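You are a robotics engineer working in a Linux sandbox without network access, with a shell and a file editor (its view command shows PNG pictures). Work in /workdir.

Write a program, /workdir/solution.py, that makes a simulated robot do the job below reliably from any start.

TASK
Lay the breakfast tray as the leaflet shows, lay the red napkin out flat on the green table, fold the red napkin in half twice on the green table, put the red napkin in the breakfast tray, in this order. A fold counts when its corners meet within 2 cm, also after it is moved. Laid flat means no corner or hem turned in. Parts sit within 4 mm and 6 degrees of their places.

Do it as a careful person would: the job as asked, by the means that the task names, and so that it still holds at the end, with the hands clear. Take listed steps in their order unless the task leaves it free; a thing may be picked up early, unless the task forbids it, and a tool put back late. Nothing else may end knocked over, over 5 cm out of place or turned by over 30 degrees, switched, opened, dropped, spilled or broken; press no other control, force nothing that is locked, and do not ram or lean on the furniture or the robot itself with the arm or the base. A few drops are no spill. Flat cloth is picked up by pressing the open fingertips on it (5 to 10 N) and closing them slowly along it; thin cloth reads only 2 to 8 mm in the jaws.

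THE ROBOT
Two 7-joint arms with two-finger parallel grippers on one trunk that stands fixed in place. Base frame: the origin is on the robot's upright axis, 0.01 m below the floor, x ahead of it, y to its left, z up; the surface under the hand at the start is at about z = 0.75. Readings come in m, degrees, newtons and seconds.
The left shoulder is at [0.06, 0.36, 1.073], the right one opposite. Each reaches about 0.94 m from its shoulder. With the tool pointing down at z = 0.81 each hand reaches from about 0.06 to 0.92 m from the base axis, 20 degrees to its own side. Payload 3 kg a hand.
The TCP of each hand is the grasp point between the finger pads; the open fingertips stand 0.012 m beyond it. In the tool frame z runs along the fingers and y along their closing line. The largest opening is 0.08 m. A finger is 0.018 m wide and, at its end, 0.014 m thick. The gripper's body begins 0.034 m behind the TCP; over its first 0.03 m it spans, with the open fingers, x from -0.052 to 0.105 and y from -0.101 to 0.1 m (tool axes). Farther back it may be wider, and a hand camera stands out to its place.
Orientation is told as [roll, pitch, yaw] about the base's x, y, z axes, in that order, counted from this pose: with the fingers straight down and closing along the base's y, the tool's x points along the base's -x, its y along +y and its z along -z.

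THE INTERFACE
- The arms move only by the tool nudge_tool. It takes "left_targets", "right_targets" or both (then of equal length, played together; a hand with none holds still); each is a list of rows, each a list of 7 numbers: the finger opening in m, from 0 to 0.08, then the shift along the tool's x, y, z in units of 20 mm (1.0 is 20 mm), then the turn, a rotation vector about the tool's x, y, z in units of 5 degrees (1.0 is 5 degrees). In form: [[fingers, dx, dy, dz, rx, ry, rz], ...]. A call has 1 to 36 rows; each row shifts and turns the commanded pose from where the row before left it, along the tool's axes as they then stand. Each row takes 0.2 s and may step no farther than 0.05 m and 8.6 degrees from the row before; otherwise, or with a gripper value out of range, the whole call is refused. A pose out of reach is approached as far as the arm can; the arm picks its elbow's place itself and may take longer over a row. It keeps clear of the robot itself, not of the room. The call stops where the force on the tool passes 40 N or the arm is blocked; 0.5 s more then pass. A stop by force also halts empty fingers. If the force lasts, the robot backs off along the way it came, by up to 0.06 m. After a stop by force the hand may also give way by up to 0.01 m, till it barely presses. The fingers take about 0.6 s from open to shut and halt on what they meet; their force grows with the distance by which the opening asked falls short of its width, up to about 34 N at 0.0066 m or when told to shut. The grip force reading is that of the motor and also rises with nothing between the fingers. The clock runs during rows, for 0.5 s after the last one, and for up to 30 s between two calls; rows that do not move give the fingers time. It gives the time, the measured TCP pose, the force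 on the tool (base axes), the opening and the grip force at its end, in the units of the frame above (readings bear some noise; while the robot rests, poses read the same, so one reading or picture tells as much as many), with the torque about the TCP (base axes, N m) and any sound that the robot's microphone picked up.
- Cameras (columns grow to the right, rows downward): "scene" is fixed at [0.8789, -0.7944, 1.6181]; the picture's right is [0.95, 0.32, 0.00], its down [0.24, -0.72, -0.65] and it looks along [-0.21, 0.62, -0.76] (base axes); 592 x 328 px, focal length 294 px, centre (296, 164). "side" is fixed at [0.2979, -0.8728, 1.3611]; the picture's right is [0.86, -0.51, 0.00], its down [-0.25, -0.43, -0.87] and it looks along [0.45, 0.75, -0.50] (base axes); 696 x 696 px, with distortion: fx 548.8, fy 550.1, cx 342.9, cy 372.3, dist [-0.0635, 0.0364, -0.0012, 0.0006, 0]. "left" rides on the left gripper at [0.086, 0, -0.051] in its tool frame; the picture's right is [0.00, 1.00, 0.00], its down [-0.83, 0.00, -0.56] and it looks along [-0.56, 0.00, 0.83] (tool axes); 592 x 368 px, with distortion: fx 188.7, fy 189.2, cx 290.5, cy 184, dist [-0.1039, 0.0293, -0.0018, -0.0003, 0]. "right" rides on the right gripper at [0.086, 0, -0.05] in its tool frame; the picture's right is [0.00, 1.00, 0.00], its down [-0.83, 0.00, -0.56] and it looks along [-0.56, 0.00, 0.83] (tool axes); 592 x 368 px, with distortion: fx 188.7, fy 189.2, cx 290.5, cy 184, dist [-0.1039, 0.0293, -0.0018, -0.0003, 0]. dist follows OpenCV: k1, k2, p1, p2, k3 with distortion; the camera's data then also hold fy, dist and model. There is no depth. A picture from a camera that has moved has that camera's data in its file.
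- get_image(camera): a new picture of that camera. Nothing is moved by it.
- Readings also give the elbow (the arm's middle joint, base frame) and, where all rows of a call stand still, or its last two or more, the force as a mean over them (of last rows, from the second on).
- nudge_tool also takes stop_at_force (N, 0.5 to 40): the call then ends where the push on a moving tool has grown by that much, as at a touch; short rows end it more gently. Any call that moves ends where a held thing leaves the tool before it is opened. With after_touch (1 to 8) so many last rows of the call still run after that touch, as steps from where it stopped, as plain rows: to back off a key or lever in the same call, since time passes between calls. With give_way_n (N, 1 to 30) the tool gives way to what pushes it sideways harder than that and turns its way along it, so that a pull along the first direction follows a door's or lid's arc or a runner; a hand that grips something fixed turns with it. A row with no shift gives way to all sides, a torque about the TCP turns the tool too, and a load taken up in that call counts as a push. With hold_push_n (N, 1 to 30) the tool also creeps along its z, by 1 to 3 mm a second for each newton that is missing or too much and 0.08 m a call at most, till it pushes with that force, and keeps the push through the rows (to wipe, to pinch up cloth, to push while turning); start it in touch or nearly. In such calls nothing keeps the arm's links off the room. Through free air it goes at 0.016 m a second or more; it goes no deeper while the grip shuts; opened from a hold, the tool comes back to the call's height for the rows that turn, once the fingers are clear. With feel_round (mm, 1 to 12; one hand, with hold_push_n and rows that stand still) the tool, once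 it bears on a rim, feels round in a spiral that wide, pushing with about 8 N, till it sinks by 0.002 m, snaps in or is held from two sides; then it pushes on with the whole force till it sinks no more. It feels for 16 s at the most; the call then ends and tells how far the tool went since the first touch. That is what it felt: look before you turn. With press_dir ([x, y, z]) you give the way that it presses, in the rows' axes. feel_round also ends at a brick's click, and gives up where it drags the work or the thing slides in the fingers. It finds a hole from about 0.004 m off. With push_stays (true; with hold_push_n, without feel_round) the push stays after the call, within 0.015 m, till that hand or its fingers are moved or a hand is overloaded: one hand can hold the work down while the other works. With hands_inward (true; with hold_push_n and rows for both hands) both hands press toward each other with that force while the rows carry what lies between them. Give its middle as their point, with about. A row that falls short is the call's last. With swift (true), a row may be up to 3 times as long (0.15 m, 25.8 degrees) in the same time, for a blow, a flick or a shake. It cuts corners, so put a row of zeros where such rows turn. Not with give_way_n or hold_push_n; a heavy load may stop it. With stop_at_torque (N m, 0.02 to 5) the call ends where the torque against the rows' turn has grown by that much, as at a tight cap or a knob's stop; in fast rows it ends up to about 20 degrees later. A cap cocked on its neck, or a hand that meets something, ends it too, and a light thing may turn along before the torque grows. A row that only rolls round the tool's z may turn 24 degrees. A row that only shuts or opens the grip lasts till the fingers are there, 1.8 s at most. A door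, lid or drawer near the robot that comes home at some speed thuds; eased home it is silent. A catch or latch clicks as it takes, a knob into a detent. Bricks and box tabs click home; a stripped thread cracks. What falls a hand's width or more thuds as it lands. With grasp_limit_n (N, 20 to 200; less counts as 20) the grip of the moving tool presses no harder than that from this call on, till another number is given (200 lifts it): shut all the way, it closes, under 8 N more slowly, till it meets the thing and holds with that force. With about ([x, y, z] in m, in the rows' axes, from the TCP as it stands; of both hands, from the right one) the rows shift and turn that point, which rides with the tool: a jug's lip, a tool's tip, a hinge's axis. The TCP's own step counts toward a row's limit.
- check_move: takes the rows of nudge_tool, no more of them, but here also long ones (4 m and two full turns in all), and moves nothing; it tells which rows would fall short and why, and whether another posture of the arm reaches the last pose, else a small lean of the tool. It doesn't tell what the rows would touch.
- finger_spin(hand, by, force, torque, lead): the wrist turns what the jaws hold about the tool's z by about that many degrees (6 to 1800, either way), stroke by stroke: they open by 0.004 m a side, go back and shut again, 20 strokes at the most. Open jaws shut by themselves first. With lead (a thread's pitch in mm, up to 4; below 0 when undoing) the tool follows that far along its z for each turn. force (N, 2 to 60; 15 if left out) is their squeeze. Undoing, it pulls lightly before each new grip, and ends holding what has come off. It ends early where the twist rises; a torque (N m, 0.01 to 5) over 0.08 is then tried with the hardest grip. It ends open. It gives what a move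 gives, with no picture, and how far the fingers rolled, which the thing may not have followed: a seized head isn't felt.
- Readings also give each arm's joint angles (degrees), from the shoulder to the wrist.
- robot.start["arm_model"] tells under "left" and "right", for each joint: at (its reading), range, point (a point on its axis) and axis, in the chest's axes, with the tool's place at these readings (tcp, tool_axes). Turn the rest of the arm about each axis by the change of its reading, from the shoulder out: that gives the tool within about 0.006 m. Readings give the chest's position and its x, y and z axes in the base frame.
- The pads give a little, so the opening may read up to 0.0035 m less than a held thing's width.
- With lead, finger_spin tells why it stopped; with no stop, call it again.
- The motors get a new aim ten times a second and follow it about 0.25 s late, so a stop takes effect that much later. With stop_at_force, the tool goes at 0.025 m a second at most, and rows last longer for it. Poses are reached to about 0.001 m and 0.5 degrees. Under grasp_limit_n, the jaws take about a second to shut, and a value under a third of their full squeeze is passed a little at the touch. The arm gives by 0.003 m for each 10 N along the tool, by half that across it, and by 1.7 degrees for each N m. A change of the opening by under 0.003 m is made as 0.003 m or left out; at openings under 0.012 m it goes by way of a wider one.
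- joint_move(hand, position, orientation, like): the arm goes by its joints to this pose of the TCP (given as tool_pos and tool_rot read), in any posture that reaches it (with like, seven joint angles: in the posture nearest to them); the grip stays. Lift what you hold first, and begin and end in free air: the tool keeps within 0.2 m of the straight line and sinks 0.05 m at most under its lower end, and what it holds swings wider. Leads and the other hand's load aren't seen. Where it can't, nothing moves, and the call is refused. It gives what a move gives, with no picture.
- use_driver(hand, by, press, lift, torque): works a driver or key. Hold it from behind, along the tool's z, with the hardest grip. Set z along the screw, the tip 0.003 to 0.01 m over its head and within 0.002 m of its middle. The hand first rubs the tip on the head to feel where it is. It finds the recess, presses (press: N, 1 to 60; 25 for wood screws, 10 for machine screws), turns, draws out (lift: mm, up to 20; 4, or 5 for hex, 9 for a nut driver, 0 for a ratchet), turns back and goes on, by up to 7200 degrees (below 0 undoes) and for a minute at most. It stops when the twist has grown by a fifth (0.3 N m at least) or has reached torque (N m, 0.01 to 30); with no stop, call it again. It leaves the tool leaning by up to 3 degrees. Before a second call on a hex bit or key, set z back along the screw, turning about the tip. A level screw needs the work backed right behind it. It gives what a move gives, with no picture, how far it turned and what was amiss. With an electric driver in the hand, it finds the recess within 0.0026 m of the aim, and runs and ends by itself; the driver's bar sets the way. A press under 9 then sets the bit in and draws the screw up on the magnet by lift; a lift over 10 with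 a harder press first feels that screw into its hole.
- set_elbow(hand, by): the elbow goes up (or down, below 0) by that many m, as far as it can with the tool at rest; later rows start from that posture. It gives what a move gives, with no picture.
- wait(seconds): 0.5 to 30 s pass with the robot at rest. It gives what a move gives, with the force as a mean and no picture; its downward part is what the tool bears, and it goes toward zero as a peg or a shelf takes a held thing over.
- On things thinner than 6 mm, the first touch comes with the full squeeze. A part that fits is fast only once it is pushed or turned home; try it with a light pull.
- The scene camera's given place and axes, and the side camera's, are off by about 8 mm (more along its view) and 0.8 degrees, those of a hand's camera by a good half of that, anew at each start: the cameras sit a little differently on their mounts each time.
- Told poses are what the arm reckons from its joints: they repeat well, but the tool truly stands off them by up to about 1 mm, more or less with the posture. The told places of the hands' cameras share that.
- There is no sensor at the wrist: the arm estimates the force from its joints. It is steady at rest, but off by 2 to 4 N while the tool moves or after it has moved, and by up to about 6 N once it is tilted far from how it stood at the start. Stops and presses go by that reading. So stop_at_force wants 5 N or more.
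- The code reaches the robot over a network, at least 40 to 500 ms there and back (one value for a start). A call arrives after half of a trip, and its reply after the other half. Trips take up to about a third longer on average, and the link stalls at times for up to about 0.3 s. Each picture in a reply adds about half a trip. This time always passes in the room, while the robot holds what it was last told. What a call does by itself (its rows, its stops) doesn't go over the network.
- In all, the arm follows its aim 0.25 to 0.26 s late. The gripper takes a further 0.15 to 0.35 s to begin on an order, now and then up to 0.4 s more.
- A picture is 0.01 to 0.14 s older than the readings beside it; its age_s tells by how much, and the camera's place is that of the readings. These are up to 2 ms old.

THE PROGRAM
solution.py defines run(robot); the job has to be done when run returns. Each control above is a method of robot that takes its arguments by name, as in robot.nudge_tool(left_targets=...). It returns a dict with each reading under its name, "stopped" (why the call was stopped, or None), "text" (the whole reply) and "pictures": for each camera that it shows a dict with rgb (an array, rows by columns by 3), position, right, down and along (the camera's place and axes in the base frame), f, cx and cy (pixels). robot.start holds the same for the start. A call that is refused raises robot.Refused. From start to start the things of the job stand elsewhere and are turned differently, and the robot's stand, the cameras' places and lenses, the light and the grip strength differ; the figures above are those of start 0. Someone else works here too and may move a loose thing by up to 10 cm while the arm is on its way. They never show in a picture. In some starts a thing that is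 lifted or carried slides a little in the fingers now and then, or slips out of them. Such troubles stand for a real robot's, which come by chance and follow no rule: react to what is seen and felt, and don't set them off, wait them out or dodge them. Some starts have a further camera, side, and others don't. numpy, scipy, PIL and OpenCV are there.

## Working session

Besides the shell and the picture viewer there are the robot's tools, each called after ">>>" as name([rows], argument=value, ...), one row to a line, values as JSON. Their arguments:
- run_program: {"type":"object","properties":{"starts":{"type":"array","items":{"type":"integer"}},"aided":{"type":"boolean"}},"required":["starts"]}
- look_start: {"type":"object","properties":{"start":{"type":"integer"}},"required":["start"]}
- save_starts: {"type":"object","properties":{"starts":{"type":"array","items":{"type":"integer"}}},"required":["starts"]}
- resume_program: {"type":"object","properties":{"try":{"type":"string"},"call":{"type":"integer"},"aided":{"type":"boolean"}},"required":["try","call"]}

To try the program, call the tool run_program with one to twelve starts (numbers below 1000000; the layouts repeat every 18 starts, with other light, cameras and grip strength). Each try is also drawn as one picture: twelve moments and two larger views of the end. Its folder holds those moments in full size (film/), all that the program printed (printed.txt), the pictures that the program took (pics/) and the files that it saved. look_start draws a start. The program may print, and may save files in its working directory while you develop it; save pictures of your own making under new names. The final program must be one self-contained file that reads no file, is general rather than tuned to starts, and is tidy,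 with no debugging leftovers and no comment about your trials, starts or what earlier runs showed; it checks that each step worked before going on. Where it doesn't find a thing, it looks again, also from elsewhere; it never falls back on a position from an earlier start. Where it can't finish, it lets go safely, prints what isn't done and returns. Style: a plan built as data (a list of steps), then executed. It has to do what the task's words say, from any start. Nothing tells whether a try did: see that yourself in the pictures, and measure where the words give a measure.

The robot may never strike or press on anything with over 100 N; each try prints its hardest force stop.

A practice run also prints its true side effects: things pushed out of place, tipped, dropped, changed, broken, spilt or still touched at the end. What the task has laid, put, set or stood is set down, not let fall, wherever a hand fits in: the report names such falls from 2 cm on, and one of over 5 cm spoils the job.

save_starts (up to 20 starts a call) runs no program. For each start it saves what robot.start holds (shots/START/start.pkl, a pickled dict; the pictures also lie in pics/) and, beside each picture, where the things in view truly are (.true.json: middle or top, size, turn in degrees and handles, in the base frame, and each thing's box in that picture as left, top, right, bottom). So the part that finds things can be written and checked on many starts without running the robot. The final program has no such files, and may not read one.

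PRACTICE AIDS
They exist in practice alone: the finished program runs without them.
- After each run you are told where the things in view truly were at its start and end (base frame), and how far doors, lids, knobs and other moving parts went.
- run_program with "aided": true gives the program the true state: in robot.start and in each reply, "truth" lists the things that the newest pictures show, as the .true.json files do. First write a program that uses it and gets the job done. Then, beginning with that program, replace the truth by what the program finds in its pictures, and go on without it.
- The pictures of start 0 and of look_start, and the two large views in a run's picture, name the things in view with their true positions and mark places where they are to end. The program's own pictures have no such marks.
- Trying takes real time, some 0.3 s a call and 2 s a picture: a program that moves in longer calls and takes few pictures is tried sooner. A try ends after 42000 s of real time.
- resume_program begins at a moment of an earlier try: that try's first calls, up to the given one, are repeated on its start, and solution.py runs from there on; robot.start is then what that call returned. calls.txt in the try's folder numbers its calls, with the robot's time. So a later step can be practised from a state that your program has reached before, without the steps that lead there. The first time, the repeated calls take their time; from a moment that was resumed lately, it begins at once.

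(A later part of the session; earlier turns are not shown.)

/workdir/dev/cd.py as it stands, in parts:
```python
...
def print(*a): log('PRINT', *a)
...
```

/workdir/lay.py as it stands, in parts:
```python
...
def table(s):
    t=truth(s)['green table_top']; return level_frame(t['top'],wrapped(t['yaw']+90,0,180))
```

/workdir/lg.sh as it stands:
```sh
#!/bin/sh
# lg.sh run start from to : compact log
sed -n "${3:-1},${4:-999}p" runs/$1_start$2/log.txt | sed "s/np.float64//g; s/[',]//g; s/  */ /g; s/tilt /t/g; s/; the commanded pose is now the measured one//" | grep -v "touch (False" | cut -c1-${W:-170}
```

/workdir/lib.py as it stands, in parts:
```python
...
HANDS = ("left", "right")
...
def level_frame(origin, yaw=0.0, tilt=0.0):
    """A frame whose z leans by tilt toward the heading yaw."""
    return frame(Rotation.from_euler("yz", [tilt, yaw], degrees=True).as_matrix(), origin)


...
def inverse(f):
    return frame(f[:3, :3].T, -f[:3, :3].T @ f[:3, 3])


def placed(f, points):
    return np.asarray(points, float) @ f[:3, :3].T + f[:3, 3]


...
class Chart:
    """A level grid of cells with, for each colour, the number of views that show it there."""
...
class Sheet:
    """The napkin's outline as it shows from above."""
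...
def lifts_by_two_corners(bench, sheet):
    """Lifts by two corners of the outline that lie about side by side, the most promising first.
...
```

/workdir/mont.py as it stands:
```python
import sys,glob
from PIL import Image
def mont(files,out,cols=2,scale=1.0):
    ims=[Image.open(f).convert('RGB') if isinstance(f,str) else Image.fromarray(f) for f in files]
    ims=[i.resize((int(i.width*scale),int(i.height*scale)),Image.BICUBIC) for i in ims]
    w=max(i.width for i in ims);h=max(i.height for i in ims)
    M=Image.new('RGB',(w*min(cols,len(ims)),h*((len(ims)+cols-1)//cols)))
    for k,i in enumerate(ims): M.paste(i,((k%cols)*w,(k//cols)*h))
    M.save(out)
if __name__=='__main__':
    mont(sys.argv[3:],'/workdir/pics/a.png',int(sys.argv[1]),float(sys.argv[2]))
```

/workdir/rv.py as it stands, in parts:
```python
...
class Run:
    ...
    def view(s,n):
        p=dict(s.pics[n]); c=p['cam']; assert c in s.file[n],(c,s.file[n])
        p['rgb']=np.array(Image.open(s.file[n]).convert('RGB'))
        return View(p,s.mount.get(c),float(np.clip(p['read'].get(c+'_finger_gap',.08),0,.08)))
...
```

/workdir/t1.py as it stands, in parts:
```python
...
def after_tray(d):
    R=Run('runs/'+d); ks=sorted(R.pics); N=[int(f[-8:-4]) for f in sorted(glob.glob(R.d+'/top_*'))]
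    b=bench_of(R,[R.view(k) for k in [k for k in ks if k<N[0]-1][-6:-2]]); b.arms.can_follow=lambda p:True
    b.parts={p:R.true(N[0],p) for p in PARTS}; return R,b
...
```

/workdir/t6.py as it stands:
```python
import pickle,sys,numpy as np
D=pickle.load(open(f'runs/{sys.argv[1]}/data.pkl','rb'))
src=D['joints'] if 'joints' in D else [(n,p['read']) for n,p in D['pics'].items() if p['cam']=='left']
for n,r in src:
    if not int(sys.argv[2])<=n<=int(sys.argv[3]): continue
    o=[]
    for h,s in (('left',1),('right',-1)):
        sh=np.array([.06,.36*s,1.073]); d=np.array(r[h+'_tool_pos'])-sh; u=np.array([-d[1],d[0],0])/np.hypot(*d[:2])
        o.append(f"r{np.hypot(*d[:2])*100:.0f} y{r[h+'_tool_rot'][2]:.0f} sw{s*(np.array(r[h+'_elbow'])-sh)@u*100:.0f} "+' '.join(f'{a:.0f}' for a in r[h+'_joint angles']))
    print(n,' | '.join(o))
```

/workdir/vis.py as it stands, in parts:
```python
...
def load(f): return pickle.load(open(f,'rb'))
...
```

>>> run_program(starts=[0,1,3,6,20,27,28,30,31,32,34,35], aided=true)

```text
start 0: the program ran to its end; ended at 1926 s after 808 calls; force stops 0; side effects: none; picture: runs/051_start0/film.png
truly, at the start (base frame, m): blue juice glass middle [0.636, 0.372, 0.791], turned 84.0 degrees; white egg cup middle [0.741, 0.224, 0.776], turned 115.0 degrees; small honey jar middle [0.476, 0.151, 0.773], turned 161.0 degrees; salt shaker middle [0.774, 0.345, 0.782], turned -172.0 degrees; white egg middle [0.527, 0.315, 0.77], turned -96.0 degrees; red napkin middle [0.654, 0.116, 0.771], its own corners [[0.615, 0.212, 0.75], [0.565, 0.089, 0.754], [0.684, -0.049, 0.75], [0.732, 0.235, 0.807]], 33% lying open; green table top [0.765, 0.029, 0.75], turned -89.0 degrees; breakfast tray top [0.586, -0.299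, 0.756], turned -89.0 degrees; egg rest middle [0.509, 0.435, 0.757], turned -89.0 degrees; breakfast tray middle [0.62, -0.299, 0.759], turned -89.0 degrees
truly, at the end (base frame, m): blue juice glass middle [0.739, -0.217, 0.797], turned 84.0 degrees; white egg cup middle [0.74, -0.277, 0.782], turned 10.0 degrees; small honey jar middle [0.742, -0.333, 0.779], turned -154.0 degrees; salt shaker middle [0.742, -0.385, 0.788], turned -127.0 degrees; white egg middle [0.74, -0.277, 0.82], turned 151.0 degrees; red napkin middle [0.546, 0.161, 0.754], its own corners [[0.611, 0.402, 0.75], [0.496, 0.231, 0.75], [0.458, -0.056, 0.75], [0.761, 0.061, 0.757]], 70% lying open; green table top [0.765, 0.029, 0.75], turned -89.0 degrees; breakfast tray top [0.587, -0.299, 0.756], turned -89.0 degrees; egg rest middle [0.509, 0.435, 0.757], turned -89.0 degrees; breakfast tray middle [0.621, -0.299, 0.759], turned -89.0 degrees; breakfast tray leaflet middle [0.966, -0.214, 0.882], turned -88.0 degrees

start 1: the program ran to its end; ended at 1935 s after 856 calls; force stops 1, the hardest at 243 N; side effects: none; picture: runs/051_start1/film.png
truly, at the start (base frame, m): blue juice glass middle [0.432, -0.012, 0.784], turned -88.0 degrees; white egg cup middle [0.528, 0.131, 0.769], turned -163.0 degrees; small honey jar middle [0.364, 0.11, 0.766], turned -6.0 degrees; salt shaker middle [0.704, 0.238, 0.775], turned -78.0 degrees; white egg middle [0.684, 0.071, 0.762], turned 84.0 degrees; red napkin middle [0.61, -0.161, 0.763], its own corners [[0.535, -0.102, 0.744], [0.519, -0.187, 0.747], [0.594, -0.206, 0.767], [0.702, -0.129, 0.743]], 27% lying open; green table top [0.661, -0.168, 0.743], turned -78.0 degrees; breakfast tray top [0.546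, -0.524, 0.749], turned -78.0 degrees; breakfast tray middle [0.579, -0.517, 0.752], turned -78.0 degrees; egg rest middle [0.333, 0.183, 0.75], turned -78.0 degrees
truly, at the end (base frame, m): blue juice glass middle [0.681, -0.415, 0.79], turned -88.0 degrees; white egg cup middle [0.694, -0.473, 0.775], turned 104.0 degrees; small honey jar middle [0.705, -0.528, 0.772], turned 54.0 degrees; salt shaker middle [0.715, -0.58, 0.781], turned -18.0 degrees; white egg middle [0.694, -0.473, 0.813], turned 162.0 degrees; red napkin middle [0.636, -0.009, 0.756], its own corners [[0.519, 0.055, 0.744], [0.503, 0.118, 0.745], [0.633, -0.141, 0.743], [0.762, -0.13, 0.754]], 37% lying open; green table top [0.661, -0.168, 0.743], turned -78.0 degrees; breakfast tray top [0.546, -0.524, 0.749], turned -78.0 degrees; breakfast tray leaflet middle [0.883, -0.365, 0.875], turned -80.0 degrees; egg rest middle [0.333, 0.183, 0.75], turned -78.0 degrees

start 3: the program ran to its end; ended at 1936 s after 851 calls; force stops 2, the hardest at 107 N; side effects: none; picture: runs/051_start3/film.png
truly, at the start (base frame, m): blue juice glass middle [0.718, 0.259, 0.786], turned -34.0 degrees; white egg cup middle [0.408, 0.208, 0.771], turned -177.0 degrees; small honey jar middle [0.521, 0.165, 0.768], turned 128.0 degrees; salt shaker middle [0.303, 0.174, 0.777], turned 156.0 degrees; white egg middle [0.591, 0.225, 0.765], turned -167.0 degrees; red napkin middle [0.551, -0.111, 0.767], its own corners [[0.526, 0.005, 0.765], [0.463, -0.12, 0.748], [0.529, -0.16, 0.769], [0.643, -0.103, 0.745]], 26% lying open; green table top [0.6, -0.063, 0.745], turned -87.0 degrees; breakfast tray top [0.432, -0.397, 0.751], turned -87.0 degrees; breakfast tray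 leaflet middle [0.792, -0.306, 0.877], turned -89.0 degrees; breakfast tray middle [0.466, -0.395, 0.754], turned -87.0 degrees
truly, at the end (base frame, m): blue juice glass middle [0.582, -0.31, 0.792], turned -42.0 degrees; white egg cup middle [0.586, -0.369, 0.777], turned 78.0 degrees; small honey jar middle [0.588, -0.427, 0.774], turned 174.0 degrees; salt shaker middle [0.591, -0.479, 0.783], turned -160.0 degrees; white egg middle [0.586, -0.369, 0.815], turned 153.0 degrees; red napkin middle [0.514, 0.176, 0.751], its own corners [[0.726, 0.084, 0.745], [0.396, -0.035, 0.745], [0.571, 0.245, 0.755], [0.574, 0.312, 0.745]], 59% lying open; green table top [0.6, -0.063, 0.745], turned -87.0 degrees; breakfast tray top [0.432, -0.397, 0.751], turned -87.0 degrees; breakfast tray leaflet middle [0.801, -0.329, 0.877], turned -77.0 degrees

start 6: the program ran to its end; ended at 1933 s after 867 calls; force stops 0; side effects: none; picture: runs/051_start6/film.png
truly, at the start (base frame, m): blue juice glass middle [0.812, -0.028, 0.777], turned 33.0 degrees; white egg cup middle [0.561, 0.148, 0.762], turned -75.0 degrees; small honey jar middle [0.54, 0.062, 0.759], turned -172.0 degrees; salt shaker middle [0.746, 0.219, 0.768], turned 164.0 degrees; white egg middle [0.477, 0.208, 0.756], turned 14.0 degrees; red napkin middle [0.666, -0.08, 0.76], its own corners [[0.629, 0.014, 0.737], [0.575, -0.072, 0.739], [0.631, -0.118, 0.788], [0.732, -0.069, 0.737]], 25% lying open; green table top [0.704, -0.141, 0.736], turned -100.0 degrees; breakfast tray top [0.468, -0.431, 0.742], turned -100.0 degrees; egg rest middle [0.526, 0.305, 0.743], turned -100.0 degrees; breakfast tray middle [0.502, -0.437, 0.745], turned -100.0 degrees
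truly, at the end (base frame, m): blue juice glass middle [0.634, -0.378, 0.783], turned 49.0 degrees; white egg cup middle [0.625, -0.436, 0.768], turned 166.0 degrees; small honey jar middle [0.616, -0.493, 0.765], turned -112.0 degrees; salt shaker middle [0.606, -0.545, 0.774], turned -166.0 degrees; white egg middle [0.625, -0.437, 0.807], turned 141.0 degrees; red napkin middle [0.606, -0.011, 0.738], its own corners [[0.814, 0.145, 0.739], [0.47, 0.196, 0.737], [0.389, -0.165, 0.737], [0.755, -0.221, 0.744]], 96% lying open; green table top [0.704, -0.141, 0.736], turned -100.0 degrees; breakfast tray top [0.468, -0.431, 0.742], turned -100.0 degrees; egg rest middle [0.526, 0.305, 0.743], turned -100.0 degrees; breakfast tray middle [0.502, -0.437, 0.745], turned -100.0 degrees

start 20: the program ran to its end; ended at 1909 s after 890 calls; force stops 11, the hardest at 90 N; side effects: none; picture: runs/051_start20/film.png
truly, at the start (base frame, m): blue juice glass middle [0.664, 0.347, 0.79], turned 133.0 degrees; white egg cup middle [0.365, 0.269, 0.775], turned -88.0 degrees; small honey jar middle [0.519, 0.188, 0.772], turned -82.0 degrees; salt shaker middle [0.419, 0.339, 0.781], turned 140.0 degrees; white egg middle [0.505, 0.316, 0.769], turned 120.0 degrees; red napkin middle [0.552, 0.026, 0.771], its own corners [[0.478, 0.083, 0.758], [0.459, -0.001, 0.755], [0.544, -0.014, 0.774], [0.612, 0.093, 0.75]], 26% lying open; green table top [0.636, -0.012, 0.749], turned -80.0 degrees; breakfast tray top [0.51, -0.363, 0.755], turned -80.0 degrees; breakfast tray leaflet middle [0.868, -0.227, 0.882], turned -77.0 degrees; breakfast tray middle [0.543, -0.358, 0.758], turned -80.0 degrees; egg rest middle [0.321, 0.35, 0.756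], turned -80.0 degrees
truly, at the end (base frame, m): blue juice glass middle [0.65, -0.258, 0.796], turned 130.0 degrees; white egg cup middle [0.66, -0.317, 0.781], turned -178.0 degrees; small honey jar middle [0.668, -0.373, 0.778], turned -7.0 degrees; salt shaker middle [0.677, -0.425, 0.787], turned -160.0 degrees; white egg middle [0.659, -0.317, 0.819], turned 159.0 degrees; red napkin middle [0.521, 0.116, 0.751], its own corners [[0.376, 0.316, 0.75], [0.327, -0.022, 0.75], [0.673, -0.087, 0.752], [0.719, 0.264, 0.762]], 94% lying open; green table top [0.636, -0.012, 0.749], turned -80.0 degrees; breakfast tray top [0.51, -0.363, 0.755], turned -80.0 degrees; breakfast tray leaflet middle [0.87, -0.227, 0.882], turned -77.0 degrees; egg rest middle [0.321, 0.35, 0.756], turned -80.0 degrees

start 27: the program ran to its end; ended at 1934 s after 760 calls; force stops 3, the hardest at 59 N; side effects: none; picture: runs/051_start27/film.png
truly, at the start (base frame, m): blue juice glass middle [0.584, 0.149, 0.788], turned -14.0 degrees; white egg cup middle [0.763, 0.372, 0.773], turned -86.0 degrees; small honey jar middle [0.684, 0.113, 0.77], turned 65.0 degrees; salt shaker middle [0.529, 0.282, 0.779], turned 170.0 degrees; white egg middle [0.365, 0.164, 0.767], turned 11.0 degrees; red napkin middle [0.54, -0.046, 0.767], its own corners [[0.482, 0.032, 0.748], [0.451, -0.057, 0.75], [0.503, -0.097, 0.756], [0.655, -0.046, 0.748]], 28% lying open; green table top [0.649, -0.058, 0.747], turned -86.0 degrees; breakfast tray top [0.489, -0.396, 0.753], turned -86.0 degrees; egg rest middle [0.369, 0.332, 0.754], turned -86.0 degrees; breakfast tray middle [0.523, -0.394, 0.756], turned -86.0 degrees; breakfast tray leaflet middle [0.883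, -0.261, 0.88], turned -88.0 degrees
truly, at the end (base frame, m): blue juice glass middle [0.638, -0.305, 0.794], turned -15.0 degrees; white egg cup middle [0.643, -0.365, 0.779], turned 170.0 degrees; small honey jar middle [0.648, -0.421, 0.776], turned 110.0 degrees; salt shaker middle [0.65, -0.474, 0.785], turned -145.0 degrees; white egg middle [0.643, -0.365, 0.818], turned -143.0 degrees; red napkin middle [0.566, 0.002, 0.751], its own corners [[0.332, 0.111, 0.748], [0.686, 0.225, 0.748], [0.752, -0.042, 0.748], [0.497, -0.105, 0.748]], 83% lying open; green table top [0.649, -0.058, 0.747], turned -86.0 degrees; breakfast tray top [0.489, -0.396, 0.753], turned -86.0 degrees; egg rest middle [0.369, 0.332, 0.754], turned -86.0 degrees; breakfast tray middle [0.523, -0.394, 0.756], turned -86.0 degrees

start 28: the program ran to its end; ended at 1930 s after 787 calls; force stops 2, the hardest at 74 N; side effects: none; picture: runs/051_start28/film.png
truly, at the start (base frame, m): blue juice glass middle [0.648, -0.015, 0.773], turned -46.0 degrees; white egg cup middle [0.461, 0.012, 0.758], turned 55.0 degrees; small honey jar middle [0.38, -0.161, 0.755], turned -172.0 degrees; salt shaker middle [0.363, -0.003, 0.764], turned -148.0 degrees; white egg middle [0.63, -0.17, 0.752], turned 80.0 degrees; red napkin middle [0.467, -0.33, 0.754], its own corners [[0.398, -0.266, 0.733], [0.383, -0.382, 0.736], [0.456, -0.431, 0.744], [0.55, -0.248, 0.733]], 27% lying open; green table top [0.558, -0.342, 0.732], turned -91.0 degrees; breakfast tray top [0.366, -0.662, 0.738], turned -91.0 degrees; breakfast tray middle [0.4, -0.663, 0.741], turned -91.0 degrees; egg rest middle [0.318, 0.074, 0.739], turned -91.0 degrees
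truly, at the end (base frame, m): blue juice glass middle [0.523, -0.586, 0.779], turned -47.0 degrees; white egg cup middle [0.522, -0.646, 0.764], turned -65.0 degrees; small honey jar middle [0.52, -0.702, 0.761], turned -128.0 degrees; salt shaker middle [0.518, -0.755, 0.77], turned -99.0 degrees; white egg middle [0.522, -0.646, 0.802], turned 152.0 degrees; red napkin middle [0.522, -0.09, 0.735], its own corners [[0.323, -0.244, 0.735], [0.369, 0.12, 0.733], [0.735, 0.06, 0.733], [0.627, -0.215, 0.738]], 89% lying open; green table top [0.558, -0.342, 0.732], turned -91.0 degrees; breakfast tray top [0.366, -0.662, 0.738], turned -91.0 degrees; egg rest middle [0.318, 0.074, 0.739], turned -91.0 degrees; breakfast tray leaflet middle [0.753, -0.533, 0.865], turned -90.0 degrees

start 30: the program did not end by itself; ended at 544 s after 285 calls; force stops 0; side effects: none; picture: runs/051_start30/film.png
truly, at the start (base frame, m): blue juice glass middle [0.415, 0.173, 0.781], turned 135.0 degrees; white egg cup middle [0.519, 0.329, 0.766], turned 177.0 degrees; small honey jar middle [0.582, 0.158, 0.763], turned 178.0 degrees; salt shaker middle [0.358, 0.264, 0.772], turned 96.0 degrees; white egg middle [0.713, 0.264, 0.76], turned -61.0 degrees; red napkin middle [0.472, 0.002, 0.761], its own corners [[0.479, 0.105, 0.751], [0.388, 0.028, 0.744], [0.431, -0.035, 0.778], [0.567, 0.044, 0.747]], 24% lying open; green table top [0.615, -0.044, 0.74], turned -86.0 degrees; breakfast tray top [0.452, -0.38, 0.746], turned -86.0 degrees; egg rest middle [0.338, 0.349, 0.747], turned -86.0 degrees; breakfast tray middle [0.486, -0.378, 0.749], turned -86.0 degrees; breakfast tray leaflet middle [0.82, -0.263, 0.873], turned -85.0 degrees
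truly, at the end (base frame, m): blue juice glass middle [0.602, -0.29, 0.787], turned 135.0 degrees; white egg cup middle [0.605, -0.349, 0.772], turned 71.0 degrees; small honey jar middle [0.609, -0.406, 0.769], turned -137.0 degrees; salt shaker middle [0.612, -0.458, 0.778], turned -73.0 degrees; white egg middle [0.605, -0.349, 0.811], turned 160.0 degrees; red napkin middle [0.478, 0.218, 0.747], its own corners [[0.653, 0.175, 0.741], [0.406, -0.012, 0.741], [0.517, 0.243, 0.742], [0.534, 0.289, 0.747]], 43% lying open; green table top [0.615, -0.044, 0.74], turned -86.0 degrees; breakfast tray top [0.452, -0.38, 0.746], turned -86.0 degrees; egg rest middle [0.338, 0.349, 0.747], turned -86.0 degrees

start 31: the program ran to its end; ended at 1937 s after 819 calls; force stops 1, the hardest at 68 N; side effects: none; picture: runs/051_start31/film.png
truly, at the start (base frame, m): blue juice glass middle [0.501, 0.172, 0.79], turned -94.0 degrees; white egg cup middle [0.742, 0.306, 0.775], turned 131.0 degrees; small honey jar middle [0.677, 0.501, 0.772], turned 96.0 degrees; salt shaker middle [0.489, 0.397, 0.781], turned 104.0 degrees; white egg middle [0.442, 0.244, 0.769], turned 108.0 degrees; red napkin middle [0.569, 0.08, 0.772], its own corners [[0.497, 0.145, 0.75], [0.503, 0.043, 0.753], [0.58, -0.041, 0.75], [0.648, 0.176, 0.75]], 29% lying open; green table top [0.722, 0.068, 0.749], turned -85.0 degrees; breakfast tray top [0.564, -0.271, 0.755], turned -85.0 degrees; egg rest middle [0.439, 0.456, 0.756], turned -85.0 degrees; breakfast tray middle [0.598, -0.268, 0.758], turned -85.0 degrees; breakfast tray leaflet middle [0.963, -0.117, 0.882], turned -85.0 degrees
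truly, at the end (base frame, m): blue juice glass middle [0.71, -0.187, 0.796], turned -133.0 degrees; white egg cup middle [0.717, -0.246, 0.781], turned 28.0 degrees; small honey jar middle [0.725, -0.302, 0.778], turned 144.0 degrees; salt shaker middle [0.731, -0.354, 0.787], turned 157.0 degrees; white egg middle [0.717, -0.246, 0.82], turned -146.0 degrees; red napkin middle [0.613, 0.121, 0.752], its own corners [[0.425, 0.034, 0.75], [0.667, 0.314, 0.759], [0.682, 0.311, 0.75], [0.456, 0.038, 0.75]], 50% lying open; green table top [0.722, 0.068, 0.749], turned -85.0 degrees; breakfast tray top [0.565, -0.286, 0.755], turned -82.0 degrees; egg rest middle [0.439, 0.456, 0.756], turned -85.0 degrees; breakfast tray middle [0.599, -0.281, 0.758], turned -82.0 degrees; breakfast tray leaflet middle [0.963, -0.117, 0.882], turned -85.0 degrees

start 32: the program ran to its end; ended at 1930 s after 948 calls; force stops 0; side effects: none; picture: runs/051_start32/film.png
truly, at the start (base frame, m): blue juice glass middle [0.846, 0.377, 0.786], turned 19.0 degrees; white egg cup middle [0.713, 0.344, 0.771], turned 113.0 degrees; small honey jar middle [0.514, 0.157, 0.768], turned 167.0 degrees; salt shaker middle [0.605, 0.303, 0.777], turned -51.0 degrees; white egg middle [0.73, 0.142, 0.765], turned -180.0 degrees; red napkin middle [0.695, -0.086, 0.765], its own corners [[0.651, 0.014, 0.745], [0.606, -0.091, 0.75], [0.661, -0.127, 0.783], [0.796, -0.088, 0.745]], 29% lying open; green table top [0.777, -0.071, 0.745], turned -88.0 degrees; breakfast tray top [0.603, -0.402, 0.751], turned -88.0 degrees; egg rest middle [0.514, 0.331, 0.752], turned -88.0 degrees; breakfast tray middle [0.637, -0.401, 0.754], turned -88.0 degrees
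truly, at the end (base frame, m): blue juice glass middle [0.755, -0.317, 0.792], turned 19.0 degrees; white egg cup middle [0.757, -0.376, 0.777], turned 7.0 degrees; small honey jar middle [0.759, -0.433, 0.774], turned -147.0 degrees; salt shaker middle [0.76, -0.485, 0.783], turned -6.0 degrees; white egg middle [0.757, -0.376, 0.815], turned 152.0 degrees; red napkin middle [0.738, 0.03, 0.75], its own corners [[0.738, -0.169, 0.745], [0.64, 0.187, 0.745], [0.637, 0.202, 0.748], [0.68, -0.156, 0.751]], 43% lying open; green table top [0.777, -0.071, 0.745], turned -88.0 degrees; breakfast tray top [0.603, -0.402, 0.751], turned -88.0 degrees; egg rest middle [0.514, 0.331, 0.752], turned -88.0 degrees; breakfast tray middle [0.637, -0.401, 0.754], turned -88.0 degrees

start 34: the program ran to its end; ended at 1924 s after 911 calls; force stops 3, the hardest at 60 N; side effects: none; picture: runs/051_start34/film.png
truly, at the start (base frame, m): blue juice glass middle [0.547, -0.073, 0.777], turned -153.0 degrees; white egg cup middle [0.672, 0.115, 0.762], turned 38.0 degrees; small honey jar middle [0.32, 0.161, 0.759], turned -108.0 degrees; salt shaker middle [0.397, -0.092, 0.768], turned 39.0 degrees; white egg middle [0.46, 0.041, 0.756], turned 99.0 degrees; red napkin middle [0.55, -0.278, 0.756], its own corners [[0.537, -0.172, 0.737], [0.448, -0.267, 0.744], [0.504, -0.334, 0.766], [0.629, -0.262, 0.737]], 26% lying open; green table top [0.607, -0.263, 0.736], turned -95.0 degrees; breakfast tray top [0.396, -0.571, 0.742], turned -95.0 degrees; egg rest middle [0.393, 0.167, 0.743], turned -95.0 degrees; breakfast tray middle [0.43, -0.574, 0.745], turned -95.0 degrees; breakfast tray leaflet middle [0.79, -0.514, 0.869], turned -89.0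 degrees
truly, at the end (base frame, m): blue juice glass middle [0.557, -0.505, 0.783], turned -153.0 degrees; white egg cup middle [0.552, -0.563, 0.768], turned -67.0 degrees; small honey jar middle [0.548, -0.62, 0.765], turned -63.0 degrees; salt shaker middle [0.542, -0.672, 0.774], turned 66.0 degrees; white egg middle [0.552, -0.563, 0.806], turned -160.0 degrees; red napkin middle [0.505, -0.084, 0.737], its own corners [[0.302, -0.247, 0.74], [0.354, 0.102, 0.759], [0.711, 0.078, 0.737], [0.671, -0.289, 0.737]], 98% lying open; green table top [0.607, -0.263, 0.736], turned -95.0 degrees; breakfast tray top [0.397, -0.571, 0.742], turned -95.0 degrees; egg rest middle [0.399, 0.187, 0.743], turned -95.0 degrees

start 35: the program ran to its end; ended at 897 s after 738 calls; force stops 0; side effects: red napkin on the floor; picture: runs/051_start35/film.png
truly, at the start (base frame, m): blue juice glass middle [0.72, 0.231, 0.778], turned -173.0 degrees; white egg cup middle [0.794, 0.383, 0.763], turned -89.0 degrees; small honey jar middle [0.659, 0.448, 0.76], turned 91.0 degrees; salt shaker middle [0.518, 0.419, 0.769], turned 147.0 degrees; white egg middle [0.399, 0.325, 0.757], turned 119.0 degrees; red napkin middle [0.627, 0.045, 0.757], its own corners [[0.566, 0.141, 0.738], [0.538, 0.019, 0.744], [0.616, -0.046, 0.785], [0.687, 0.071, 0.738]], 29% lying open; green table top [0.757, 0.069, 0.737], turned -81.0 degrees; breakfast tray top [0.623, -0.28, 0.743], turned -81.0 degrees; breakfast tray middle [0.657, -0.275, 0.746], turned -81.0 degrees; egg rest middle [0.448, 0.437, 0.744], turned -81.0 degrees; breakfast tray leaflet middle [0.981, -0.11, 0.87], turned -84.0 degrees
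truly, at the end (base frame, m): blue juice glass middle [0.764, -0.178, 0.784], turned -172.0 degrees; white egg cup middle [0.773, -0.236, 0.769], turned -178.0 degrees; small honey jar middle [0.782, -0.292, 0.766], turned 151.0 degrees; salt shaker middle [0.789, -0.345, 0.775], turned -153.0 degrees; white egg middle [0.773, -0.236, 0.807], turned 158.0 degrees; red napkin middle [0.387, 0.06, 0.012], its own corners [[0.38, -0.076, -0.002], [0.473, 0.123, -0.002], [0.257, 0.131, -0.001], [0.355, 0.21, 0.004]], 26% lying open; green table top [0.757, 0.069, 0.737], turned -81.0 degrees; breakfast tray top [0.623, -0.28, 0.743], turned -81.0 degrees; egg rest middle [0.448, 0.437, 0.744], turned -81.0 degrees
```

```bash
cd /workdir; cat t4.py; python3 t4.py 051 | cut -c1-210; tail -3 runs/051_start30/log.txt | cut -c1-200; tail -c 600 runs/051_start30/printed.txt; tail -2 runs/051_start30/calls.txt | cut -c1-200
```

```text
import re,glob,sys
run=sys.argv[1]
clean=[];ab=[]
for f in sorted(glob.glob(f'runs/{run}_start*/log.txt')):
    s=f.split('start')[1].split('/')[0]
    L=[(int(m[1]),m[2]) for m in (re.match(r'\[(\d+) \d+s\] (.*)',l) for l in open(f)) if m]
    for n,t in L:
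        if t.startswith('PINCH') and 'gap 0.04 ' in t:
            st=[u for k,u in L if n-5<=k<=n and ('passed its' in u or 'blocked' in u)]
            (ab if st else clean).append((s,n,t))
        if 'passed its' in t and t.strip().startswith('!'):
            nxt=[(k-n,u[:52]) for k,u in L if k>=n and not u.strip().startswith('!') and (not u.startswith('PINCH') or u[6]==re.search(r'\((\w)',t)[1])][:1]
            print(s,n,re.search(r'row \d+ \(\w',t)[0],re.search(r'at (\d+) N',t)[1],nxt)
print('aborted',len(ab),sum('MISS' in x[2] for x in ab),'clean',len(clean),sum('MISS' in x[2] for x in clean))
for x in clean:
    if 'MISS' in x[2]: print(x[0],x[1],x[2][6:])
1 761 row 3 (l 243 [(0, 'SETBACK in lay stopped in row 3 (left hand): the for')]
20 677 row 6 (l 65 [(1, 'PINCH l gap 0.048 21.6 [-274, 213] yaw 16 lean 0 sw ')]
20 692 row 9 (l 61 [(4, 'PINCH l gap 0.048 47.9 [-270, 214] yaw 16 lean 0 sw ')]
20 706 row 5 (l 64 [(1, 'PINCH l gap 0.048 22.0 [-272, 212] yaw 16 lean 0 sw ')]
20 742 row 4 (l 52 [(1, 'PINCH l gap 0.048 17.3 [-301, 192] yaw 4 lean 0 sw 2')]
20 757 row 4 (l 57 [(1, 'PINCH l gap 0.048 16.9 [-302, 191] yaw 5 lean 0 sw 2')]
20 770 row 4 (l 90 [(1, 'PINCH l gap 0.048 15.8 [-303, 188] yaw 4 lean 0 sw 2')]
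20 786 row 5 (l 78 [(4, 'PINCH l gap 0.048 MISS [-301, 189] yaw 5 lean 0 sw 0')]
20 800 row 11 (r 58 [(4, 'PINCH r gap 0.048 MISS [-308, -96] yaw 11 lean 0 sw ')]
20 804 row 1 (l 49 [(0, 'PINCH l gap 0.048 47.5 [-297, 196] yaw 6 lean 0 sw 1')]
20 814 row 9 (l 53 [(1, 'PINCH l gap 0.048 20.9 [-296, 198] yaw 6 lean 0 sw 3')]
20 830 row 6 (l 58 [(4, 'PINCH l gap 0.048 MISS [-296, 195] yaw 5 lean 0 sw 0')]
27 285 row 9 (r 54 [(1, 'PINCH r gap 0.06 23.0 [-286, -43] yaw 98 lean 0 sw 0')]
27 291 row 10 (l 51 [(8, 'sheet [186  76 146 139] 24 ([[-132, 9, 10], [-210, 1')]
27 632 row 6 (l 59 [(4, 'PINCH l gap 0.06 MISS [-328, 159] yaw 3 lean 0 sw 1')]
28 764 row 5 (r 74 [(4, 'PINCH r gap 0.048 MISS [-222, 134] yaw -7 lean 0 sw ')]
28 778 row 6 (r 47 [(4, 'PINCH r gap 0.06 MISS [-206, 132] yaw 26 lean 0 sw 1')]
3 331 row 7 (r 58 [(0, 'PINCH r gap 0.048 MISS [167, 118] yaw 12 lean -15 sw')]
3 345 row 10 (l 107 [(0, 'SETBACK in lay stopped in row 10 (left hand): the fo')]
31 655 row 11 (l 68 [(1, 'PINCH l gap 0.06 5.6 [-289, 194] yaw -118 lean 0 sw ')]
34 541 row 8 (r 60 [(4, 'PINCH r gap 0.06 MISS [-265, 63] yaw 36 lean 0 sw 0')]
34 555 row 7 (r 58 [(4, 'PINCH r gap 0.06 MISS [-285, 94] yaw 33 lean 0 sw 1')]
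34 883 row 7 (r 52 [(4, 'PINCH r gap 0.06 MISS [-264, 49] yaw 40 lean 0 sw 1')]
aborted 0 0 clean 0 0
[278 537s] let_go_of_hem [[-179, -10, 1], [63, 193, 1], [-46, -87, 2], [-67, -133, 9]]
[282 541s] sheet [141 337 343 263] 30 ([[50, 218, 1], [-209, 46, 1], [-82, 294, 2], [-62, 339, 7]], 0.43, 48)
[285 544s] sheet [136 338 341 260] 28 ([[50, 218, 1], [-209, 46, 1], [-82, 294, 2], [-62, 339, 7]], 0.43, 48)
284 544.0 s get_image
285 544.2 s get_image
```

```bash
cd /workdir && cat > ln.sh <<'EOF'
#!/bin/sh
# ln.sh run start fromcall tocall : log lines by call number
W=999 ./lg.sh $1 $2 | awk -v a=$3 -v b=$4 '{n=substr($1,2)+0} n>=a && n<=b' | cut -c1-${W:-170}
EOF
chmod +x ln.sh; W=230 ./ln.sh 051 1 738 765; python3 t6.py 051_start1 756 762; echo; W=230 ./ln.sh 051 3 331 348;  python3 t6.py 051_start3 343 346; echo; W=200 ./ln.sh 051 30 225 290; ls runs/051_start30 | head -20 | tr '\n' ' '
```

```text
[741 1667s] lay ([17 149] 12 [2.6 2.0] [[-10 129 24] [-287 175 3] [-245 -189 1] [36 -143 22]])
[745 1675s] let_go_of_hem [[50 190 1] [-232 178 3] [-233 -186 1] [66 -116 25]]
[749 1682s] sheet [333 354 320 311] 27 ([[61 331 14] [-234 327 3] [-235 -39 1] [76 13 15]] 0.78 35)
[752 1688s] HANG2 calm 192
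[756 1702s] PINCH l gap 0.048 2.6 [-200 296] yaw -92 lean 0 sw 3
[756 1702s] PINCH r gap 0.048 2.2 [-223 4] yaw 14 lean 0 sw 1
[761 1713s] ! nudge_tool [stopped in row 3 (left hand): the force on the tool passed its limit at 243 N (the readings are from after the stop)]
[761 1713s] SETBACK in lay stopped in row 3 (left hand): the force on the tool passed its limit at 243 N (the readings are from after the stop)
[761 1713s] PRINT lay the napkin out flat: stopped in row 3 (left hand): the force on the tool passed its limit at 243 N (the readings are from after the stop)
756 r46 y-92 sw3 26 26 9 142 -16 14 -43 | r41 y14 sw2 17 22 4 150 -13 8 20
757 r59 y-92 sw0 10 4 8 100 -1 76 -72 | r62 y14 sw1 12 12 14 90 -3 78 13
759 r79 y-92 sw1 6 39 5 58 -4 68 -81 | r86 y12 sw2 16 45 12 56 -11 47 13
760 r79 y-92 sw1 6 39 5 58 -4 68 -81 | r86 y12 sw2 16 45 12 56 -11 47 13
761 r80 y-91 sw1 6 39 5 62 -4 62 -80 | r87 y12 sw2 16 48 11 55 -11 46 13
762 r80 y-92 sw1 6 40 5 60 -4 65 -81 | r87 y12 sw2 16 48 11 55 -11 45 13

[331 690s] ! nudge_tool [stopped in row 7 (right hand): the force on the tool passed its limit at 58 N (the readings are from after the stop)]
[331 690s] PINCH l gap 0.06 MISS [59 380] yaw 50 lean 0 sw 1
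[331 690s] PINCH r gap 0.048 MISS [167 118] yaw 12 lean -15 sw 1
[331 690s] PRINT lay the napkin out flat: stopped in row 7 (right hand): the force on the tool passed its limit at 58 N (the readings are from after the stop)
[336 698s] sheet [311 352 383 318] 29 ([[-180 394 1] [-180 27 2] [192 83 1] [43 399 1]] 0.87 34)
[338 704s] HANG2 calm 183
[342 717s] PINCH l gap 0.06 2.9 [-144 362] yaw -73 lean 0 sw 2
[342 717s] PINCH r gap 0.048 2.1 [-167 69] yaw 14 lean 0 sw 4
[345 724s] ! nudge_tool [stopped in row 10 (left hand): the force on the tool passed its limit at 107 N (the readings are from after the stop)]
[345 724s] SETBACK in lay stopped in row 10 (left hand): the force on the tool passed its limit at 107 N (the readings are from after the stop)
[345 724s] PRINT lay the napkin out flat: stopped in row 10 (left hand): the force on the tool passed its limit at 107 N (the readings are from after the stop)
343 r57 y-72 sw0 -8 1 17 104 -0 75 -64 | r63 y14 sw2 19 13 18 88 -4 79 23
345 r79 y-73 sw2 -4 39 14 60 -10 67 -64 | r84 y12 sw2 19 43 14 56 -12 54 18
346 r79 y-73 sw2 -4 39 14 59 -10 68 -64 | r84 y12 sw2 19 43 14 56 -12 54 18

[229 414s] sheet [222 94 225 145] 30 ([[-128 159 11] [-224 87 4] [-185 22 38] [-44 92 7]] 0.24 67)
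[232 418s] sheet [239 95 210 136] 30 ([[-128 159 11] [-224 87 4] [-185 22 38] [-44 92 7]] 0.24 67)
[236 427s] CANNOT left hand would fall short: row 5 (row 5: the arm would meet the other arm; short by 0.025 m and 0.0 degrees; another posture of the arm reaches the last pose)
[238 429s] CANNOT left hand would fall short: row 5 (row 5: the arm would meet the other arm; short by 0.022 m and 0.0 degrees; another posture of the arm reaches the last pose)
[240 431s] CANNOT left hand would fall short: row 5 (row 5: the arm would meet the other arm; short by 0.026 m and 0.0 degrees; another posture of the arm reaches the last pose)
[245 455s] PINCH l gap 0.06 2.4 [-67 -15] yaw -46 lean 0 sw 2
[251 473s] lay ([73 311] 60 [2.4 79.4] [[-243 90 1] [-283 67 2] [-137 1 1] [-82 -4 2]])
[257 484s] sheet [309 90 305 132] 32 ([[-136 163 1] [-141 117 2] [-6 198 1] [37 242 2]] 0.29 48)
[259 488s] HANG2 slack 184
[263 500s] PINCH l gap 0.06 3.8 [62 317] yaw -115 lean 0 sw 0
[263 500s] PINCH r gap 0.048 2.1 [-107 142] yaw 102 lean 0 sw 3
[268 514s] stretch 0.271
[274 528s] lay ([-150 203] 184 [3.5 2.1] [[-199 18 1] [-9 149 21] [-67 -67 2] [-70 -103 7]])
[278 537s] let_go_of_hem [[-179 -10 1] [63 193 1] [-46 -87 2] [-67 -133 9]]
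[282 541s] sheet [141 337 343 263] 30 ([[50 218 1] [-209 46 1] [-82 294 2] [-62 339 7]] 0.43 48)
[285 544s] sheet [136 338 341 260] 28 ([[50 218 1] [-209 46 1] [-82 294 2] [-62 339 7]] 0.43 48)
calls.txt film film.png log.txt pics printed.txt solution.py top_0229.png top_0232.png top_0257.png top_0282.png top_0285.png 
```

```bash
cd /workdir && sed -n '758,762p' runs/051_start1/calls.txt | cut -c1-200; python3 - <<'EOF'
import pickle,numpy as np
from rv import *
np.set_printoptions(precision=3,suppress=True)
for d,ns in (('051_start1',(759,761,762)),('051_start3',(343,345,346))):
    D=pickle.load(open(f'runs/{d}/data.pkl','rb')); J=dict(D['joints'])
    for n in ns:
        j=J[n]; print(n,[(placed(inverse(D['table']),j[h+'_tool_pos']),j[h+'_tool_rot'],j[h+'_force']) for h in HANDS])
EOF
ls runs/051_start1/film | tr '\n' ' '; W=220 ./ln.sh 051 35 200 330 | grep -v "^.*locate\|touch\|check_hold" | head -40
```

```text
758 1707.0 s check_move
759 1709.9 s nudge_tool
760 1712.0 s wait
761 1713.3 s nudge_tool
762 1715.0 s wait
759 [(array([0.261, 0.362, 0.387]), [15.1, -1.9, -91.5], [-0.7, 0.7, -1.6]), (array([0.216, 0.096, 0.384]), [5.6, -32.7, 12.2], [1.2, -0.4, -3.7])]
761 [(array([0.266, 0.361, 0.359]), [16.4, -1.8, -91.2], [0.1, 1.4, -4.0]), (array([0.223, 0.097, 0.356]), [5.3, -32.2, 12.4], [1.4, -0.1, -5.1])]
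762 [(array([0.265, 0.36 , 0.361]), [15.4, -1.9, -91.5], [0.6, 2.2, -0.4]), (array([0.223, 0.097, 0.357]), [5.5, -32.5, 12.3], [0.3, -1.7, -1.8])]
343 [(array([0.036, 0.342, 0.418]), [0.0, 0.0, -72.3], [-2.3, -3.2, 0.8]), (array([-0.018,  0.064,  0.421]), [0.2, 0.1, 14.3], [-0.7, 2.1, 1.8])]
345 [(array([0.266, 0.359, 0.383]), [14.8, -5.2, -73.2], [-0.6, 0.4, -0.6]), (array([0.21 , 0.08 , 0.385]), [6.7, -26.5, 12.4], [-0.1, 0.6, -0.3])]
346 [(array([0.265, 0.359, 0.383]), [14.6, -5.2, -73.2], [-1.0, 0.9, 0.9]), (array([0.21 , 0.081, 0.386]), [6.8, -26.6, 12.4], [-0.4, 0.9, 0.3])]
00_0s.png 01_57s.png 02_122s.png 03_178s.png 04_286s.png 05_448s.png 06_690s.png 07_906s.png 08_1122s.png 09_1322s.png 10_1633s.png 11_1935s.png [205 338s] pick_up ([3.5 0.1 3.1] t134.9@180 [ 3.2 -0.5 3.7] t134.9@-179 0.0412)
[217 358s] seen_in_seat (goal [ 773.7 -236.5 806.9] t0.0@0 seen [ 773. -236. 806.9] t1.8@-95 true [ 773. -236. 807.] t1.0@68)
[233 378s] sheet [221 110 270 172] 34 ([[-182 101 1] [-228 -16 7] [-160 -91 48] [-73 14 1]] 0.29 69)
[236 382s] sheet [217 104 270 167] 36 ([[-182 101 1] [-228 -16 7] [-160 -91 48] [-73 14 1]] 0.29 69)
[239 392s] HANG2 slack 188
[243 404s] PINCH l gap 0.06 2.9 [-152 51] yaw -103 lean 0 sw 10
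[243 404s] PINCH r gap 0.06 2.3 [-122 -91] yaw 86 lean 0 sw 0
[249 425s] stretch 0.281
[255 440s] lay ([-295 59] 188 [2.9 2.3] [[-12 -203 12] [-118 4 1] [-5 167 54] [-180 -67 5]])
[259 448s] let_go_of_hem [[58 -215 -65] [-27 -23 1] [118 172 -35] [-123 -55 5]]
[263 452s] PRINT lay the napkin out flat: the napkin is nowhere to be seen
[271 462s] PRINT lay the napkin out flat: the napkin is nowhere to be seen
[279 469s] PRINT lay the napkin out flat: the napkin is nowhere to be seen
[287 476s] PRINT lay the napkin out flat: the napkin is nowhere to be seen
[295 484s] PRINT lay the napkin out flat: the napkin is nowhere to be seen
[303 491s] PRINT lay the napkin out flat: the napkin is nowhere to be seen
[311 498s] PRINT lay the napkin out flat: the napkin is nowhere to be seen
[319 505s] PRINT lay the napkin out flat: the napkin is nowhere to be seen
[327 513s] PRINT lay the napkin out flat: the napkin is nowhere to be seen
```

```bash
cd /workdir && python3 - <<'EOF'
from PIL import Image
import numpy as np
a=[Image.open(f).convert('RGB') for f in ('runs/051_start1/film/10_1633s.png','start0/pics/000_side.png')]
import glob
a.append(Image.open(sorted(glob.glob('runs/051_start3/film/*'))[6]).convert('RGB'))
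print([i.size for i in a])
H=400; a=[i.resize((i.width*H//i.height,H)) for i in a]
Image.fromarray(np.hstack([np.array(i) for i in a])).save('pics/a.png')
EOF
```

```text
[(640, 400), (696, 696), (640, 400)]
```

View /workdir/pics/a.png

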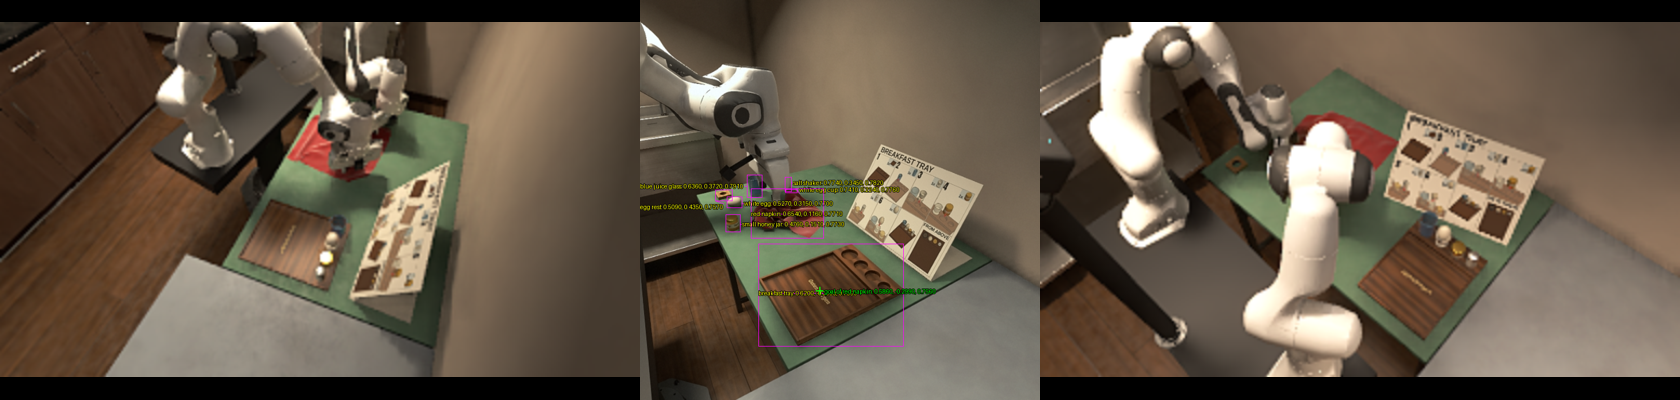

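```bash
cd /workdir; cat > t3.py <<'EOF'
from t1 import *
R,b=after_tray('051_start30'); s=Sheet(b,[R.view(284),R.view(285)]); t=time.time()
for l in islice(lifts_by_two_corners(b,s),5): print('lift',round(time.time()-t,1))
print('end',round(time.time()-t,1),len(s.corners))
import resource; print(resource.getrusage(resource.RUSAGE_SELF).ru_maxrss/1e3,'MB')
ims=[]
for d in ('051_start28','051_start34'):
    R=Run('runs/'+d); ks=[k for k in sorted(R.pics) if R.pics[k]['cam']=='left'][:1]
    f=R.table.copy(); f[2,3]=0; f=f@level_frame([0,1,0]); c=Chart([R.view(k) for k in ks],f,(.9,1.0),.005); im=c.rgb.astype(np.uint8).copy(); im[::100]=255; im[:,::100]=255; ims.append(im[::-1,::-1])
    print(d,'parked left in table frame',placed(inverse(R.table),[.36,.54+.104,0]))
Image.fromarray(np.hstack(ims)).save('pics/a.png')
EOF
OMP_NUM_THREADS=1 timeout 500 python3 t3.py; grep -h "END real" runs/051_*/log.txt | tr '\n' ' '; free -m | head -2
```

```text
[808 1925s] END real 3875 [856 1935s] END real 4176 [890 1908s] END real 3726 [760 1932s] END real 3689 [787 1929s] END real 4034 [851 1935s] END real 4565 [819 1936s] END real 3916 [948 1930s] END real 3943 [911 1924s] END real 4076 [738 897s] END real 1229 [867 1932s] END real 4085                total        used        free      shared  buff/cache   available
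Mem:            3984         391        3359          13         469        3592Traceback (most recent call last):
  File "/workdir/t3.py", line 2, in <module>
    R,b=after_tray('051_start30'); s=Sheet(b,[R.view(284),R.view(285)]); t=time.time()
        ~~~~~~~~~~^^^^^^^^^^^^^^^
  File "/workdir/t1.py", line 5, in after_tray
    R=Run('runs/'+d); ks=sorted(R.pics); N=[int(f[-8:-4]) for f in sorted(glob.glob(R.d+'/top_*'))]
  File "/workdir/rv.py", line 10, in __init__
    s.d=d; s.D=D=pickle.load(open(d+'/data.pkl','rb'))
                             ~~~~^^^^^^^^^^^^^^^^^^^^
FileNotFoundError: [Errno 2] No such file or directory: 'runs/051_start30/data.pkl'
```

View /workdir/pics/a.png

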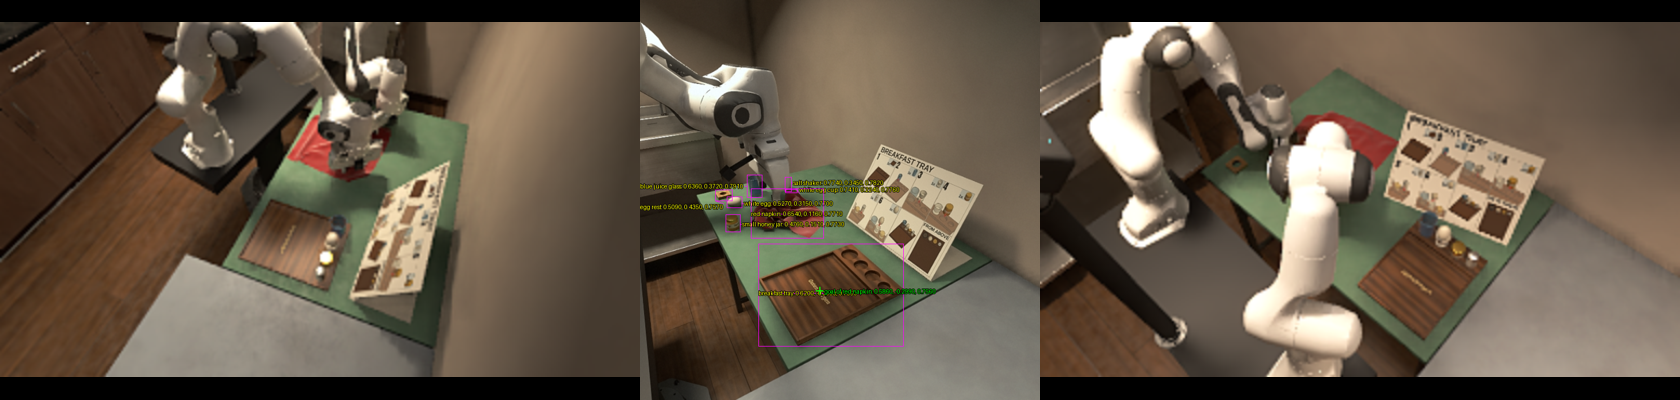

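```bash
cd /workdir && dmesg 2>/dev/null | tail -5 | cut -c1-200; cat /sys/fs/cgroup/memory.events 2>/dev/null | tr '\n' ' '; cat > t3.py <<'EOF'
from t1 import *
import resource
mem=lambda: round(resource.getrusage(resource.RUSAGE_SELF).ru_maxrss/1e3)
print(mem()); R,b=after_tray('051_start3'); print(mem()); out=[]
for n in [int(f[-8:-4]) for f in sorted(glob.glob(R.d+'/top_*'))][:14]:
    if n-1 not in R.pics: continue
    t=time.time(); s=Sheet(b,[R.view(n-1),R.view(n)]); t1=time.time(); m=mem()
    L=list(islice(lifts_by_two_corners(b,s),1)); out.append((round(t1-t,1),m,round(time.time()-t1,1),mem()))
print(out)
ims=[]
for d in ('051_start28','051_start34'):
    R=Run('runs/'+d); ks=[k for k in sorted(R.pics) if R.pics[k]['cam']=='left'][:1]
    f=R.table.copy(); f[2,3]=0; f=f@level_frame([0,1,0]); c=Chart([R.view(k) for k in ks],f,(.9,1.0),.005); im=c.rgb.astype(np.uint8).copy(); im[80::100]=255; im[:,::100]=255; ims.append(im[::-1,::-1])
    print(d,'parked left in table frame',placed(inverse(R.table),[.36,.54+.104,0]))
Image.fromarray(np.hstack(ims)).save('pics/a.png')
EOF
OMP_NUM_THREADS=1 timeout 500 python3 t3.py
```

```text
95
190
[(0.3, 262, 3.4, 471), (0.3, 471, 2.9, 489), (0.3, 489, 1.7, 509), (0.2, 509, 1.6, 509), (0.2, 509, 1.7, 557), (0.2, 557, 1.6, 557), (0.2, 557, 2.0, 557), (0.2, 557, 1.5, 557), (0.2, 557, 1.6, 563), (0.2, 563, 1.7, 563), (0.2, 563, 1.5, 563), (0.2, 563, 1.5, 563), (0.2, 563, 1.6, 563), (0.2, 563, 2.0, 563)]
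051_start28 parked left in table frame [-0.23  0.98 -0.73]
051_start34 parked left in table frame [-0.33  0.88 -0.74]
```

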